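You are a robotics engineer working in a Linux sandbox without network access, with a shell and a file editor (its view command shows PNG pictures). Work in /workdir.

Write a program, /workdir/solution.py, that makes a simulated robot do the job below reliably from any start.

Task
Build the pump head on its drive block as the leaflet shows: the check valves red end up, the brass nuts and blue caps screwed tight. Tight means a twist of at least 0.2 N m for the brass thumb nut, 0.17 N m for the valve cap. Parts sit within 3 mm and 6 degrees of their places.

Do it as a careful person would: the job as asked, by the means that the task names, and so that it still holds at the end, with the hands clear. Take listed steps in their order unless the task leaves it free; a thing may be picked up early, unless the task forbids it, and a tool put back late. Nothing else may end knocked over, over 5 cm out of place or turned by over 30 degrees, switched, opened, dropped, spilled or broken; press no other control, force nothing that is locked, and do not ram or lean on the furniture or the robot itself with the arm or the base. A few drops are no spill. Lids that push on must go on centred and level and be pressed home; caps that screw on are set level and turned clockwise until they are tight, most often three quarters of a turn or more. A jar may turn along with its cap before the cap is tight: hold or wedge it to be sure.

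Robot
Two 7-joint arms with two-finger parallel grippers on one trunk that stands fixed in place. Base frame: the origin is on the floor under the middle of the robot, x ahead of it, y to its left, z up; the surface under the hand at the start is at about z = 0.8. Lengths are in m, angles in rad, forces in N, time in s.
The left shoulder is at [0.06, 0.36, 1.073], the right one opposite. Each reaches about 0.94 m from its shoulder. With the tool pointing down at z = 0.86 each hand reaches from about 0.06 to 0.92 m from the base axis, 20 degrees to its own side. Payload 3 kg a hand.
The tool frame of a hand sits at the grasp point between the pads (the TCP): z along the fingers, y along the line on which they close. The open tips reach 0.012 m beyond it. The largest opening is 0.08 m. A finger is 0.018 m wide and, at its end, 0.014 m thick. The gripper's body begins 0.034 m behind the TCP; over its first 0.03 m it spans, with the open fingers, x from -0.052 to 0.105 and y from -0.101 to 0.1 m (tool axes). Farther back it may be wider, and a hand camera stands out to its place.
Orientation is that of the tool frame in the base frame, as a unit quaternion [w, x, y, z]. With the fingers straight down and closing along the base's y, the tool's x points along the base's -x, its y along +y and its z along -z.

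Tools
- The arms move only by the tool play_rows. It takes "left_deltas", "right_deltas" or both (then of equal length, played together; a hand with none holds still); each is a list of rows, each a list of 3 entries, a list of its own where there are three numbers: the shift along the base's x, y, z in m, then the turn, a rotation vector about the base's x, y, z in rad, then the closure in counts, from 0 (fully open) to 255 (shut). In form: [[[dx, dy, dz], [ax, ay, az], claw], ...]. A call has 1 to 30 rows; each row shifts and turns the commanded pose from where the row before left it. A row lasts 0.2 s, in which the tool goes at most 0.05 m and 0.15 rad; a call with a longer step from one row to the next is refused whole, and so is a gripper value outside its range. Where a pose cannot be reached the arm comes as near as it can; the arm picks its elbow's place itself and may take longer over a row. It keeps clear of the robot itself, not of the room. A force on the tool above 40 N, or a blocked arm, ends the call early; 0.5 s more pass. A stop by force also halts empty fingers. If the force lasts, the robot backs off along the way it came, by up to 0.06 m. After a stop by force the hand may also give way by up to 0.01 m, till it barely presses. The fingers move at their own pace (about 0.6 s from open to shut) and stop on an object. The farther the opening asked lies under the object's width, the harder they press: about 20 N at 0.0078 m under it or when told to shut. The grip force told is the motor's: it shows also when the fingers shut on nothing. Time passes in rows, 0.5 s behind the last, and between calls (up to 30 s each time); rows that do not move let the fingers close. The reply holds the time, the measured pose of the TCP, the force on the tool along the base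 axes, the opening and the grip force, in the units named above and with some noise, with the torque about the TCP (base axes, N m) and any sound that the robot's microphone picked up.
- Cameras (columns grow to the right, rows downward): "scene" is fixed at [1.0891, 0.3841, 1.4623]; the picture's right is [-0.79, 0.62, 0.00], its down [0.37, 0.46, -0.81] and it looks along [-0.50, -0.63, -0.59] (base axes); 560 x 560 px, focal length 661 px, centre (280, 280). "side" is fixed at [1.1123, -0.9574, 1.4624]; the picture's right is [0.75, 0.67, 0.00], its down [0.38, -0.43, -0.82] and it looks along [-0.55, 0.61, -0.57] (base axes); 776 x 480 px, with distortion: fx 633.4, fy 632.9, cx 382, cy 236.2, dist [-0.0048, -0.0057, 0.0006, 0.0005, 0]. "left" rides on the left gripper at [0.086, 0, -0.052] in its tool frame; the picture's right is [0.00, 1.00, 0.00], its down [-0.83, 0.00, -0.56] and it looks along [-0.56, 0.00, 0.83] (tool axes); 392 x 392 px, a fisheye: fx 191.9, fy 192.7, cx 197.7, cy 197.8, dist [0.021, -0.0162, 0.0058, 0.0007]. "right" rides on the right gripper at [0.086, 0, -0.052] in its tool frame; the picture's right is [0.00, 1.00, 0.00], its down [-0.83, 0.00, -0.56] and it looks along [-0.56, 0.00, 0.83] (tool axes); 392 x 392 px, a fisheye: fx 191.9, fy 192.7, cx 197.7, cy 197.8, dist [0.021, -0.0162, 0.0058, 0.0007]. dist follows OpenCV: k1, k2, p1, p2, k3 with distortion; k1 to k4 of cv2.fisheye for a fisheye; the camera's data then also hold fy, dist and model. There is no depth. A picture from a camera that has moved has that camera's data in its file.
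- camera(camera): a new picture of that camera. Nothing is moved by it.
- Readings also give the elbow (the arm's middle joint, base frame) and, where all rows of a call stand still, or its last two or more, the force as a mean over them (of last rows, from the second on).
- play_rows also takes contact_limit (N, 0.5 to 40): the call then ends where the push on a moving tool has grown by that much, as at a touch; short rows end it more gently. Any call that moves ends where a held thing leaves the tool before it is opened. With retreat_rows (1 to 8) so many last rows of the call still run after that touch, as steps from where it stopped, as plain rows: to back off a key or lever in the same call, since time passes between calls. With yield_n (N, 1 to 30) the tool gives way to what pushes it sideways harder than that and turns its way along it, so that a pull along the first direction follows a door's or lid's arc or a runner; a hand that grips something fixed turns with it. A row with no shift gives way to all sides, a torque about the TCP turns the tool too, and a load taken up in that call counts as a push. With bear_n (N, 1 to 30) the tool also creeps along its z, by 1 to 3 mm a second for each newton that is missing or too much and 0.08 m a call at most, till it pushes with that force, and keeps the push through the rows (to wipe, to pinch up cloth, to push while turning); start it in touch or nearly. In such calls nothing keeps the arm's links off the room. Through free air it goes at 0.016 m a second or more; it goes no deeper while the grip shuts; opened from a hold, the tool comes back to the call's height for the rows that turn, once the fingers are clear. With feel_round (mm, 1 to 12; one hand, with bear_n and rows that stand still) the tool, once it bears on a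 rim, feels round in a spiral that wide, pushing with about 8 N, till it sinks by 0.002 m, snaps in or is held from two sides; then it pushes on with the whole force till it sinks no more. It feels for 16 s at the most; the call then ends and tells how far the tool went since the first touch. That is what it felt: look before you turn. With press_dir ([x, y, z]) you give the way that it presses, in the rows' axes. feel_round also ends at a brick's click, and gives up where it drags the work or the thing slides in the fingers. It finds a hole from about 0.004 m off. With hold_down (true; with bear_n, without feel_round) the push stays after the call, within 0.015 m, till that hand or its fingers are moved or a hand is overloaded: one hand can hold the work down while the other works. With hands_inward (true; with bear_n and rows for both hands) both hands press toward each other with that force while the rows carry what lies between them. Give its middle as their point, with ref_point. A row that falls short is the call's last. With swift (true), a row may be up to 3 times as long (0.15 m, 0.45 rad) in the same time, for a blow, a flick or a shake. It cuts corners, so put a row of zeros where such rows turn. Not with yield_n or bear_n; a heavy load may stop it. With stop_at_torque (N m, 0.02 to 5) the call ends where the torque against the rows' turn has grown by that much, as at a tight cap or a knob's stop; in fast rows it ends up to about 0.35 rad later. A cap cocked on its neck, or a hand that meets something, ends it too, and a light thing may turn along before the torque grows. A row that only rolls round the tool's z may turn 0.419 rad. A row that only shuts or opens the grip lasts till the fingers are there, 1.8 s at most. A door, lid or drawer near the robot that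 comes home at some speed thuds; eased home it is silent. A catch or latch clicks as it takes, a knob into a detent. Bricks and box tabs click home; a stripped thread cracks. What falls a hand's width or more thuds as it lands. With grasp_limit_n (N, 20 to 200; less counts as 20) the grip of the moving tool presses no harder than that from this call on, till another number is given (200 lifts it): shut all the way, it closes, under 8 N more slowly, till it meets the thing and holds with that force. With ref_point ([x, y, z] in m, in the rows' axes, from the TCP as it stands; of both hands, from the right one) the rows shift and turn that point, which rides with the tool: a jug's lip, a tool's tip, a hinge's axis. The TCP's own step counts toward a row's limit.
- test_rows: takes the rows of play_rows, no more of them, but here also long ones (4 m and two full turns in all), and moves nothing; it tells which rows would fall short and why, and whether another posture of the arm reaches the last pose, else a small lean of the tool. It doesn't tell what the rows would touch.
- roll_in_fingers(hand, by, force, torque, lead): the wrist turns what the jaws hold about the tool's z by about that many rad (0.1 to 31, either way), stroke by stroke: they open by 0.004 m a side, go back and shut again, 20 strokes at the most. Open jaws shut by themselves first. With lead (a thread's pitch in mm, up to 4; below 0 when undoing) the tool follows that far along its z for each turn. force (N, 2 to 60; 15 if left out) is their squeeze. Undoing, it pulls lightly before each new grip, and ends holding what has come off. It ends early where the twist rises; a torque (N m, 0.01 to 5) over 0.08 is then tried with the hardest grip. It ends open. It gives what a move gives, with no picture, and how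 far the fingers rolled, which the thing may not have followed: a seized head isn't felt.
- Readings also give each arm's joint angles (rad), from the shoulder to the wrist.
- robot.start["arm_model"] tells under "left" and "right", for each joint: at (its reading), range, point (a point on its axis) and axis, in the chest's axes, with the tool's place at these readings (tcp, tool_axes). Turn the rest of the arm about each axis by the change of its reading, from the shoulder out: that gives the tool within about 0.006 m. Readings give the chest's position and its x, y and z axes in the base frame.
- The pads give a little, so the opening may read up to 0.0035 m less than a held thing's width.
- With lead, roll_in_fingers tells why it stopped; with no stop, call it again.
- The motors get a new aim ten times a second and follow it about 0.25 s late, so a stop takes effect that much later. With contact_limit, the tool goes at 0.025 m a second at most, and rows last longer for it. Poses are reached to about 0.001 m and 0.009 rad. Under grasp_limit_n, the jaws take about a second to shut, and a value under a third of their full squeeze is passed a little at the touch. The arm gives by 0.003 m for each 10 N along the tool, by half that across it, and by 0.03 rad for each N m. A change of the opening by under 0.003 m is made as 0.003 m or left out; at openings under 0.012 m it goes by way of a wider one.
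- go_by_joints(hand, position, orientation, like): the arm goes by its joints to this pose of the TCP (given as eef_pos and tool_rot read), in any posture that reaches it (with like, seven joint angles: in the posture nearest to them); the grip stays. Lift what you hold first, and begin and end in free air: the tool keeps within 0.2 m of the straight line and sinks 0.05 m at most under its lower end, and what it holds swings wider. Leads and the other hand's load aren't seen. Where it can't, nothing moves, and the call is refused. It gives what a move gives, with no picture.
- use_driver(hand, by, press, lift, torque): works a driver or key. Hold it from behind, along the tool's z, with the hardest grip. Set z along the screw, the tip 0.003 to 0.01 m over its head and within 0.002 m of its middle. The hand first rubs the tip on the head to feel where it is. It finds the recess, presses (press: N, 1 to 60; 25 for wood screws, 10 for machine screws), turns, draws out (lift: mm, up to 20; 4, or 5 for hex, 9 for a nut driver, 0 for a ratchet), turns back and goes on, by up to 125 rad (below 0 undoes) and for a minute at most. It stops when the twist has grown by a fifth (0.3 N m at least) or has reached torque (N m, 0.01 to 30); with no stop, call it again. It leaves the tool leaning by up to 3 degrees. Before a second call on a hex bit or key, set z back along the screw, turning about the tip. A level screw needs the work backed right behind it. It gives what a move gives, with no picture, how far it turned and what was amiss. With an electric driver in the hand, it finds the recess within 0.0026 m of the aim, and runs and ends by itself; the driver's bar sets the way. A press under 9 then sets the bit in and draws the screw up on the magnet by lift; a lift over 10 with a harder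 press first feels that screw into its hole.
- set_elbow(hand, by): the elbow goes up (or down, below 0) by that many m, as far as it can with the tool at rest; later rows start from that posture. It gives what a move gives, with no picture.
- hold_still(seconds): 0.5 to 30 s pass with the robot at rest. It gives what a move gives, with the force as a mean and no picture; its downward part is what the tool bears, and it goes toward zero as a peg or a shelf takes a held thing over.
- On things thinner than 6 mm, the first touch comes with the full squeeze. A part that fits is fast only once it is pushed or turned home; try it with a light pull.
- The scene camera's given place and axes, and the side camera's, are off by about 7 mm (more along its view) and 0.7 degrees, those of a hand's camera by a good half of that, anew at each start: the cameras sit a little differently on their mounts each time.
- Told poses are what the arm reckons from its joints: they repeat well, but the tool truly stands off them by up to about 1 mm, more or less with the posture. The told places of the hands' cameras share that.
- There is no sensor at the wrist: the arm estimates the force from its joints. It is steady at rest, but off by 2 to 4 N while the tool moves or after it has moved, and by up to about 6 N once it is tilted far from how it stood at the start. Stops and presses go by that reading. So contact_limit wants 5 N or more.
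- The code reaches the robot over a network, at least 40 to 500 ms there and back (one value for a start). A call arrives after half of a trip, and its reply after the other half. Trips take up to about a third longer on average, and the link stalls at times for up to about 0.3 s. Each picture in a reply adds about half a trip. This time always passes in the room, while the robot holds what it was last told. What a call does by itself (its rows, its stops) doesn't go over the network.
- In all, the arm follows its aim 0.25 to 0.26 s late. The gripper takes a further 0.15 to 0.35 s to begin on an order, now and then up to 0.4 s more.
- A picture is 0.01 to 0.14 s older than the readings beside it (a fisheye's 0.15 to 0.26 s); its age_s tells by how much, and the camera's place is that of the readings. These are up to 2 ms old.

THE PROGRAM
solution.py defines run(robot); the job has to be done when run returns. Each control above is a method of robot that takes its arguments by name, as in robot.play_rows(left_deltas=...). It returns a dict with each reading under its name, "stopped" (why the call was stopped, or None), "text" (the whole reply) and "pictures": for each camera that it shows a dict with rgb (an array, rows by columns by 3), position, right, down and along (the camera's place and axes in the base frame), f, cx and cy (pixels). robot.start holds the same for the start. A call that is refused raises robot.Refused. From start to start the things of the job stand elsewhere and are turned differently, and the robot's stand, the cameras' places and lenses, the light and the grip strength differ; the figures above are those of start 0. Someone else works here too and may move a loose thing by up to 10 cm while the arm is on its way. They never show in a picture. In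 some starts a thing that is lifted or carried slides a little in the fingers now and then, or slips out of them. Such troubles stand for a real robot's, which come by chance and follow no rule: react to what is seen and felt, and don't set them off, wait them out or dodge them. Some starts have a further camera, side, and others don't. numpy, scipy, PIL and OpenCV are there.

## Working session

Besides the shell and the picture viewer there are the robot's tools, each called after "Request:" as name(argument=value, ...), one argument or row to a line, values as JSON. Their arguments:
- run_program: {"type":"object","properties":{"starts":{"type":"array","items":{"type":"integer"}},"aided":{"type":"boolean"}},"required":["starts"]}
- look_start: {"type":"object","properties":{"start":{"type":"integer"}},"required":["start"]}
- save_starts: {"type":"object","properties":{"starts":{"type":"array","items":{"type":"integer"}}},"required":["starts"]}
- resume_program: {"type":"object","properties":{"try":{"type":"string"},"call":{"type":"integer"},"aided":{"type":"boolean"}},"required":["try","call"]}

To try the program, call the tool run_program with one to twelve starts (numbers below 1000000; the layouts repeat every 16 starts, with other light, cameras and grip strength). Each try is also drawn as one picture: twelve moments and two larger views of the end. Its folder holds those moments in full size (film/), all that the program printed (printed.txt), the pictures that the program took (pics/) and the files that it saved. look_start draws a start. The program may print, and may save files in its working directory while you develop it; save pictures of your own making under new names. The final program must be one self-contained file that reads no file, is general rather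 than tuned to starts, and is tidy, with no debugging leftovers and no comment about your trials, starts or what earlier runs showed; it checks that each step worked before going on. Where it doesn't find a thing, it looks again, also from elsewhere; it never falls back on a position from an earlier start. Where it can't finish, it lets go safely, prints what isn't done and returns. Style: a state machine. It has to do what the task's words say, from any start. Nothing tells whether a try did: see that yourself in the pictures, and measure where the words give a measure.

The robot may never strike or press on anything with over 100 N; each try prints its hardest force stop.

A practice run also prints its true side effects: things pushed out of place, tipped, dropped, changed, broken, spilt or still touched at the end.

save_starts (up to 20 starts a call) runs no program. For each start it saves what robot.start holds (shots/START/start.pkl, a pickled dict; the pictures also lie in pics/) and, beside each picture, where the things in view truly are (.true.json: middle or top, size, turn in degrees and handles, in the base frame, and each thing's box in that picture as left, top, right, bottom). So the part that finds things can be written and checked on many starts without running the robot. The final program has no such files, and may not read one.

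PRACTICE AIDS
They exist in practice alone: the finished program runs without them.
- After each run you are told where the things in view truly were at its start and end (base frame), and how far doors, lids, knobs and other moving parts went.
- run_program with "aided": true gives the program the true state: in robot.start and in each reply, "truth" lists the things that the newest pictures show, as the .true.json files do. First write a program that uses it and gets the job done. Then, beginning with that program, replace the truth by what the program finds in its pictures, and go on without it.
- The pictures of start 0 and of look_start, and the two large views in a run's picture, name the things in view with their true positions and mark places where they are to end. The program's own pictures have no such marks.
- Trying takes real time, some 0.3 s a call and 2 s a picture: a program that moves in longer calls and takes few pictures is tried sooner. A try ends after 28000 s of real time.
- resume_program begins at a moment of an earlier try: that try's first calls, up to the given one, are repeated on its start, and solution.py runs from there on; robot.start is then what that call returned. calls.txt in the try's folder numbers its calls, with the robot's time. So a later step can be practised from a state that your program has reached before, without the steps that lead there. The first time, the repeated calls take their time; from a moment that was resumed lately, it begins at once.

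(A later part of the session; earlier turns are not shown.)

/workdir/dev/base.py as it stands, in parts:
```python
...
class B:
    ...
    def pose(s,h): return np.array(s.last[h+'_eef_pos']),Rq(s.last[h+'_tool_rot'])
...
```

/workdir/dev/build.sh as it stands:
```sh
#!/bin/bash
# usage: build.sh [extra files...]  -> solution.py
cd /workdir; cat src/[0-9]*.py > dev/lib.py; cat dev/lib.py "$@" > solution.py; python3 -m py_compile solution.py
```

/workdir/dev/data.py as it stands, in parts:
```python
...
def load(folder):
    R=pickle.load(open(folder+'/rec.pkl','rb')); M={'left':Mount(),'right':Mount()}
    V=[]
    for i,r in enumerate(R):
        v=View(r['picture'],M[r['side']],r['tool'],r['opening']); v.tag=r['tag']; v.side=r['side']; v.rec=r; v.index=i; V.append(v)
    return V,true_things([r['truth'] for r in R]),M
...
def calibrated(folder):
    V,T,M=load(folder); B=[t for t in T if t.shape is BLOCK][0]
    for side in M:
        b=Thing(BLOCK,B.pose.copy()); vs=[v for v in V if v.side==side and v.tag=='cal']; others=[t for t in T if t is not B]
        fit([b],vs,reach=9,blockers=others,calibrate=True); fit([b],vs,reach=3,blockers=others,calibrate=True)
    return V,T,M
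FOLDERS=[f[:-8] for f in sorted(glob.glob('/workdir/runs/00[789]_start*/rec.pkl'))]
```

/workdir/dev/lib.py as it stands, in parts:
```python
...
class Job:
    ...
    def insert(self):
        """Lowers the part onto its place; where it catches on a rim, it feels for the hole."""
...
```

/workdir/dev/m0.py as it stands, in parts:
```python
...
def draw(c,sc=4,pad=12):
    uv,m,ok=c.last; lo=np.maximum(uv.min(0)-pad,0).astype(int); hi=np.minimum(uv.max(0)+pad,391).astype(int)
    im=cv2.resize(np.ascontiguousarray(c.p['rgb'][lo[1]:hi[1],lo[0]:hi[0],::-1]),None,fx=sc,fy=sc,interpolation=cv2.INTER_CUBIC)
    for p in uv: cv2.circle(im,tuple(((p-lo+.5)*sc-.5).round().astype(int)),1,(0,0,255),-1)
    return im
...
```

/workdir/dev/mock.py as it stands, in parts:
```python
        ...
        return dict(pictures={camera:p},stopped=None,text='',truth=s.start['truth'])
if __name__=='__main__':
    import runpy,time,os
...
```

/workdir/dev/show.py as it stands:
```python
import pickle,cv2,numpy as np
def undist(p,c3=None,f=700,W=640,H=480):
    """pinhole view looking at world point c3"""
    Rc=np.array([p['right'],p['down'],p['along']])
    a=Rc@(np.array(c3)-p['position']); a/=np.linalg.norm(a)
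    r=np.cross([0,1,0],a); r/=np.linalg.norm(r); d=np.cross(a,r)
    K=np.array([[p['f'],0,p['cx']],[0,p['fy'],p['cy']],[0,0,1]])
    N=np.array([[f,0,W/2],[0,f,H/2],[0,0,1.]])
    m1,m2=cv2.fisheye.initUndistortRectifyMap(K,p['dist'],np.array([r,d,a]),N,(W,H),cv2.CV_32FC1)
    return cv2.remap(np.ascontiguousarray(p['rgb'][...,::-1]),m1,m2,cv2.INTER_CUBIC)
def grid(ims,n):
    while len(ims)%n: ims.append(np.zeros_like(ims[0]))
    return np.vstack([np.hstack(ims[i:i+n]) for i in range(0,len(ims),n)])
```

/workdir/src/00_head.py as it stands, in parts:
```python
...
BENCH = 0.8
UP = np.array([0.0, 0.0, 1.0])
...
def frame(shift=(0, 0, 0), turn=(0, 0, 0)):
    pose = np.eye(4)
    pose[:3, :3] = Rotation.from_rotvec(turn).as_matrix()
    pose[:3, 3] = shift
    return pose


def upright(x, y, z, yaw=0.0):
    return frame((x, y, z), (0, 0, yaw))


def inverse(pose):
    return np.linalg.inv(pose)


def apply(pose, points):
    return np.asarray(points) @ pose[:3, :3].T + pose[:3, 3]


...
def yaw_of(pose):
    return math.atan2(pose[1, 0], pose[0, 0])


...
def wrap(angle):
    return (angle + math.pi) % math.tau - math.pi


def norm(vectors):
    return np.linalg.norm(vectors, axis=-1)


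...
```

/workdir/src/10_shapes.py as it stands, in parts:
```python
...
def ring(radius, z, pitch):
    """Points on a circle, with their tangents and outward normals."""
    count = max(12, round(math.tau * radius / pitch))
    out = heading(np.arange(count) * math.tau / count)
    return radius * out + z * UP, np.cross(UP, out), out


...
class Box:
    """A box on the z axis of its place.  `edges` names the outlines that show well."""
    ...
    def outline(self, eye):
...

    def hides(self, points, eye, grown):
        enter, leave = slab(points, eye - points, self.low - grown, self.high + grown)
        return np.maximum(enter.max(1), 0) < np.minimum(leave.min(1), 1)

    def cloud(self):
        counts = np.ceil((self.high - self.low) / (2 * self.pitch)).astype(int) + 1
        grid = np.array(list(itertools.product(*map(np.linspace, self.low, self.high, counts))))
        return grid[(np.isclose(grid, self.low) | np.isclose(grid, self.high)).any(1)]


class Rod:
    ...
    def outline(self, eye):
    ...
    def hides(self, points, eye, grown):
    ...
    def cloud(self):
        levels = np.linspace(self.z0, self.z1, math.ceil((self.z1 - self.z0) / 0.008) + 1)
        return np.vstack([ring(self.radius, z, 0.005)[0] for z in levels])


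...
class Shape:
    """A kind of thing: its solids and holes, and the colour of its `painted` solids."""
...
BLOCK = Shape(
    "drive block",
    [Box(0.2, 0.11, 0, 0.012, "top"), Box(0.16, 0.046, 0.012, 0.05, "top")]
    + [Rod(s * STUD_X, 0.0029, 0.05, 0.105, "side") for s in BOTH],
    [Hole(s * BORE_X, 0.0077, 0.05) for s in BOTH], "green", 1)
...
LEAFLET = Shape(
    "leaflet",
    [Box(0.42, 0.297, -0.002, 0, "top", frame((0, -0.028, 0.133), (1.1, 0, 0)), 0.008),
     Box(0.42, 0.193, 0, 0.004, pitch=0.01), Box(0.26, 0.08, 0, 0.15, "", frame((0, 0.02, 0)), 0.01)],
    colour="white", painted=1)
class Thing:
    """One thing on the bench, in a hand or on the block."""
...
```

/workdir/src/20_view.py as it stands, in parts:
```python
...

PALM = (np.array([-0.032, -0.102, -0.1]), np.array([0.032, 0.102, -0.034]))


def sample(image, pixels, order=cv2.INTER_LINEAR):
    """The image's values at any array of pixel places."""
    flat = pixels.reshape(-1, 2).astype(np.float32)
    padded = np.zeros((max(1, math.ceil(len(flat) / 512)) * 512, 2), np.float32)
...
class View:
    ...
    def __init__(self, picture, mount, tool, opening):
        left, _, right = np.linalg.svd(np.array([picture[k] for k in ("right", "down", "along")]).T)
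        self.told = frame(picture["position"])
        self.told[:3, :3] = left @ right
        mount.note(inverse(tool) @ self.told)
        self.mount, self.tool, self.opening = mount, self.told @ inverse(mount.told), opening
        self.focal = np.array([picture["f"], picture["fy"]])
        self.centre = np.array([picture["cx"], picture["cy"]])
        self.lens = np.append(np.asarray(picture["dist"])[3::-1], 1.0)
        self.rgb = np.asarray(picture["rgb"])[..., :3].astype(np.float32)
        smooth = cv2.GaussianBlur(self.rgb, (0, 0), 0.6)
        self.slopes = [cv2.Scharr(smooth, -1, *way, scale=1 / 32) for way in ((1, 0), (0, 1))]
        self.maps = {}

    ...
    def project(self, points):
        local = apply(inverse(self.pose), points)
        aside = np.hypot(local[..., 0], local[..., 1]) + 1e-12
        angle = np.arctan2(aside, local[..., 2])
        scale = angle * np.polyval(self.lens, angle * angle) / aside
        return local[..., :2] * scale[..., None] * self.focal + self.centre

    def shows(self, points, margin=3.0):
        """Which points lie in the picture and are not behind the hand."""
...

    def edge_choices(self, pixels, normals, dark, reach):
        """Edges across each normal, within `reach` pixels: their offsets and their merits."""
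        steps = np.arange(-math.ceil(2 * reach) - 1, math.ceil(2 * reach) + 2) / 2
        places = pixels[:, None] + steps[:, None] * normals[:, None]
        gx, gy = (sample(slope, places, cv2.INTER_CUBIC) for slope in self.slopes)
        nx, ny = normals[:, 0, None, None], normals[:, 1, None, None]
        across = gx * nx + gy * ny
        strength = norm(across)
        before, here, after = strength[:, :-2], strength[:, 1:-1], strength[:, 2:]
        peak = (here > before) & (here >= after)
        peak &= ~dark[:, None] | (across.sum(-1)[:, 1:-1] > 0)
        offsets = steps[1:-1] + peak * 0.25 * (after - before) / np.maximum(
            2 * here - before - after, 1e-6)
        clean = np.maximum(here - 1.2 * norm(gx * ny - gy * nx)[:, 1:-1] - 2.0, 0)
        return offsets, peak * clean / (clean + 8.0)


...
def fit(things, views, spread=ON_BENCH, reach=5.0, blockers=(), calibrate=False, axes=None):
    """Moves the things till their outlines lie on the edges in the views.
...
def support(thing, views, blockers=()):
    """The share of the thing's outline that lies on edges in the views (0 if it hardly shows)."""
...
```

View /workdir/v/high.png

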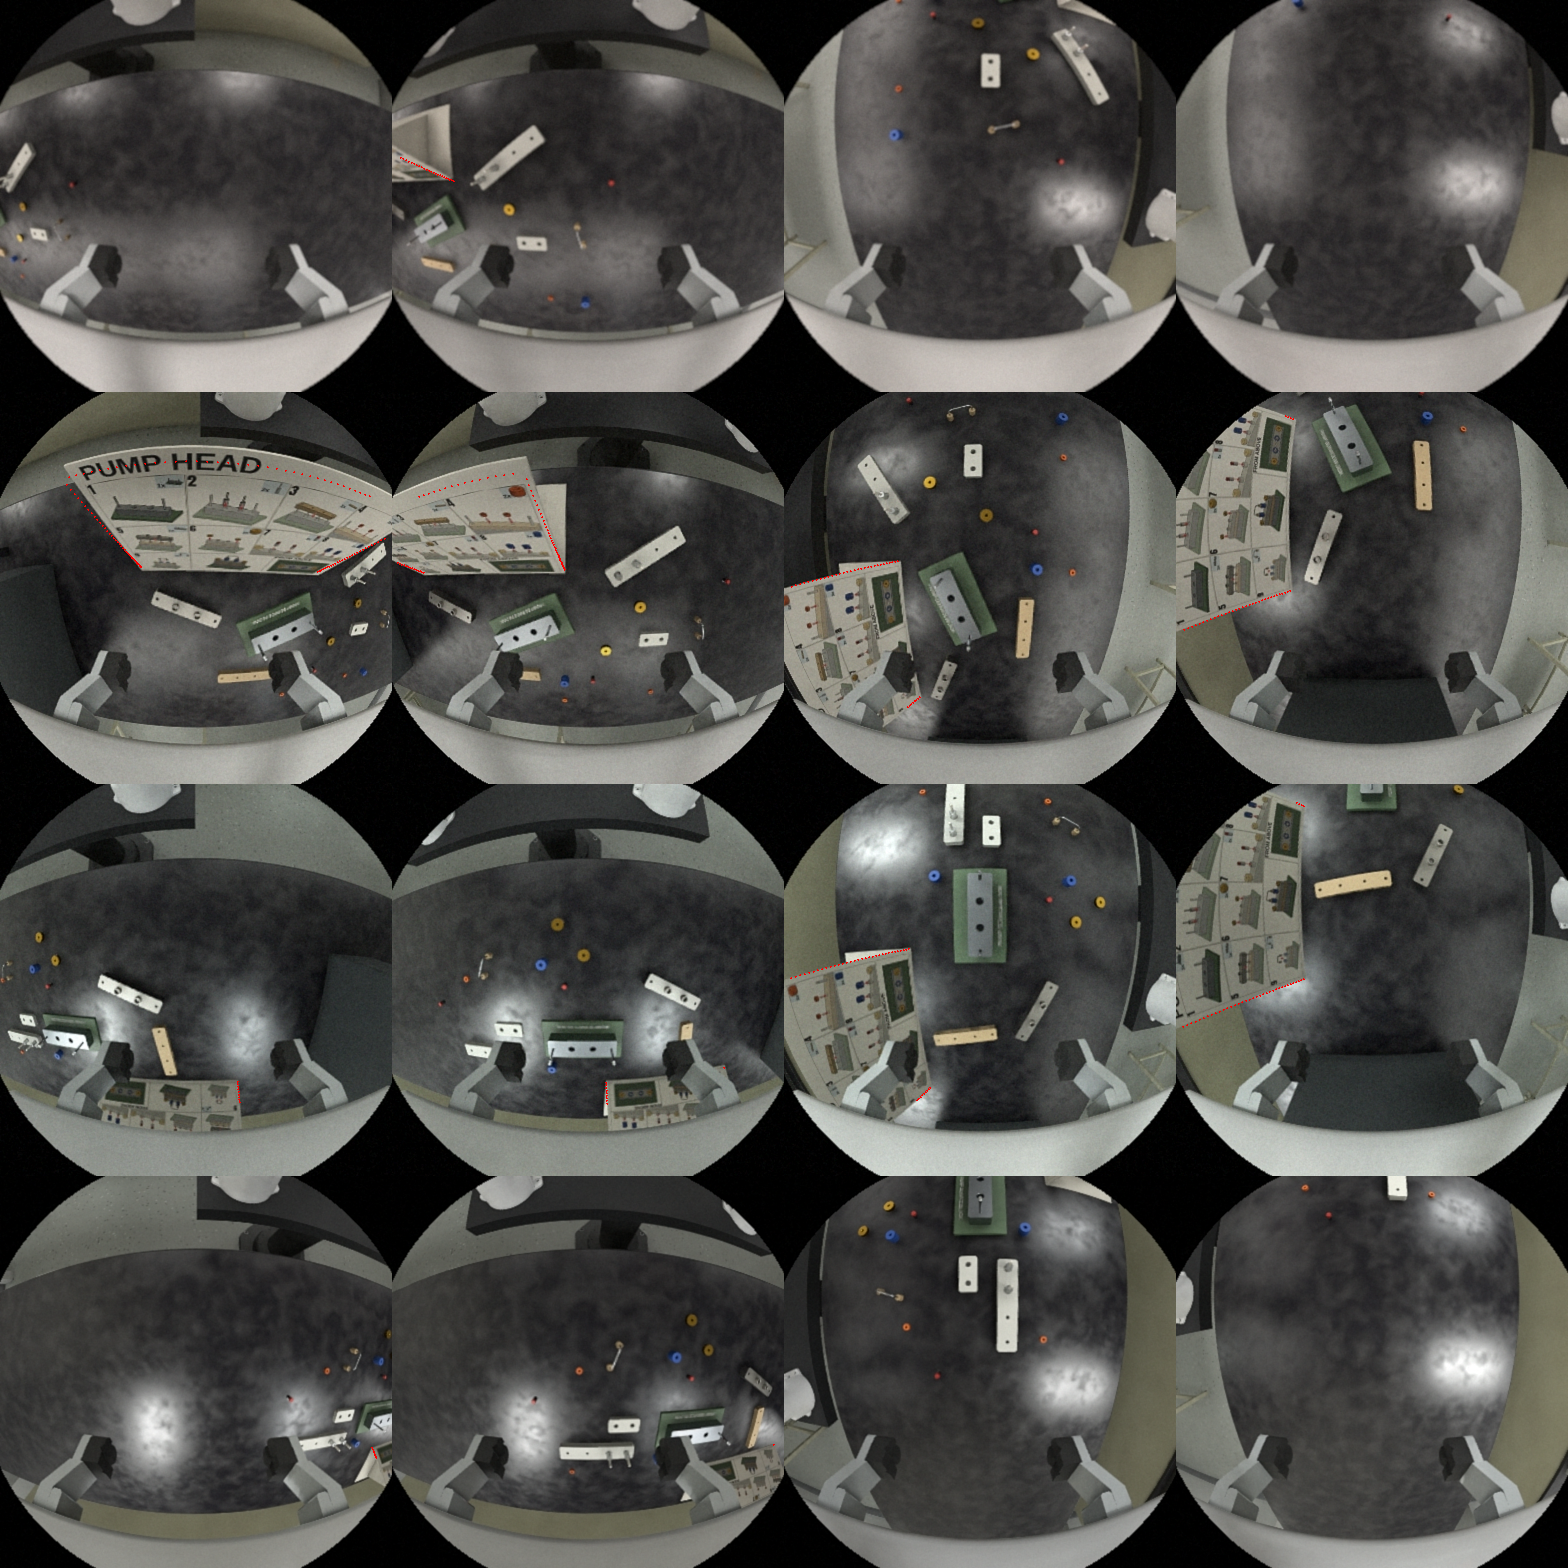

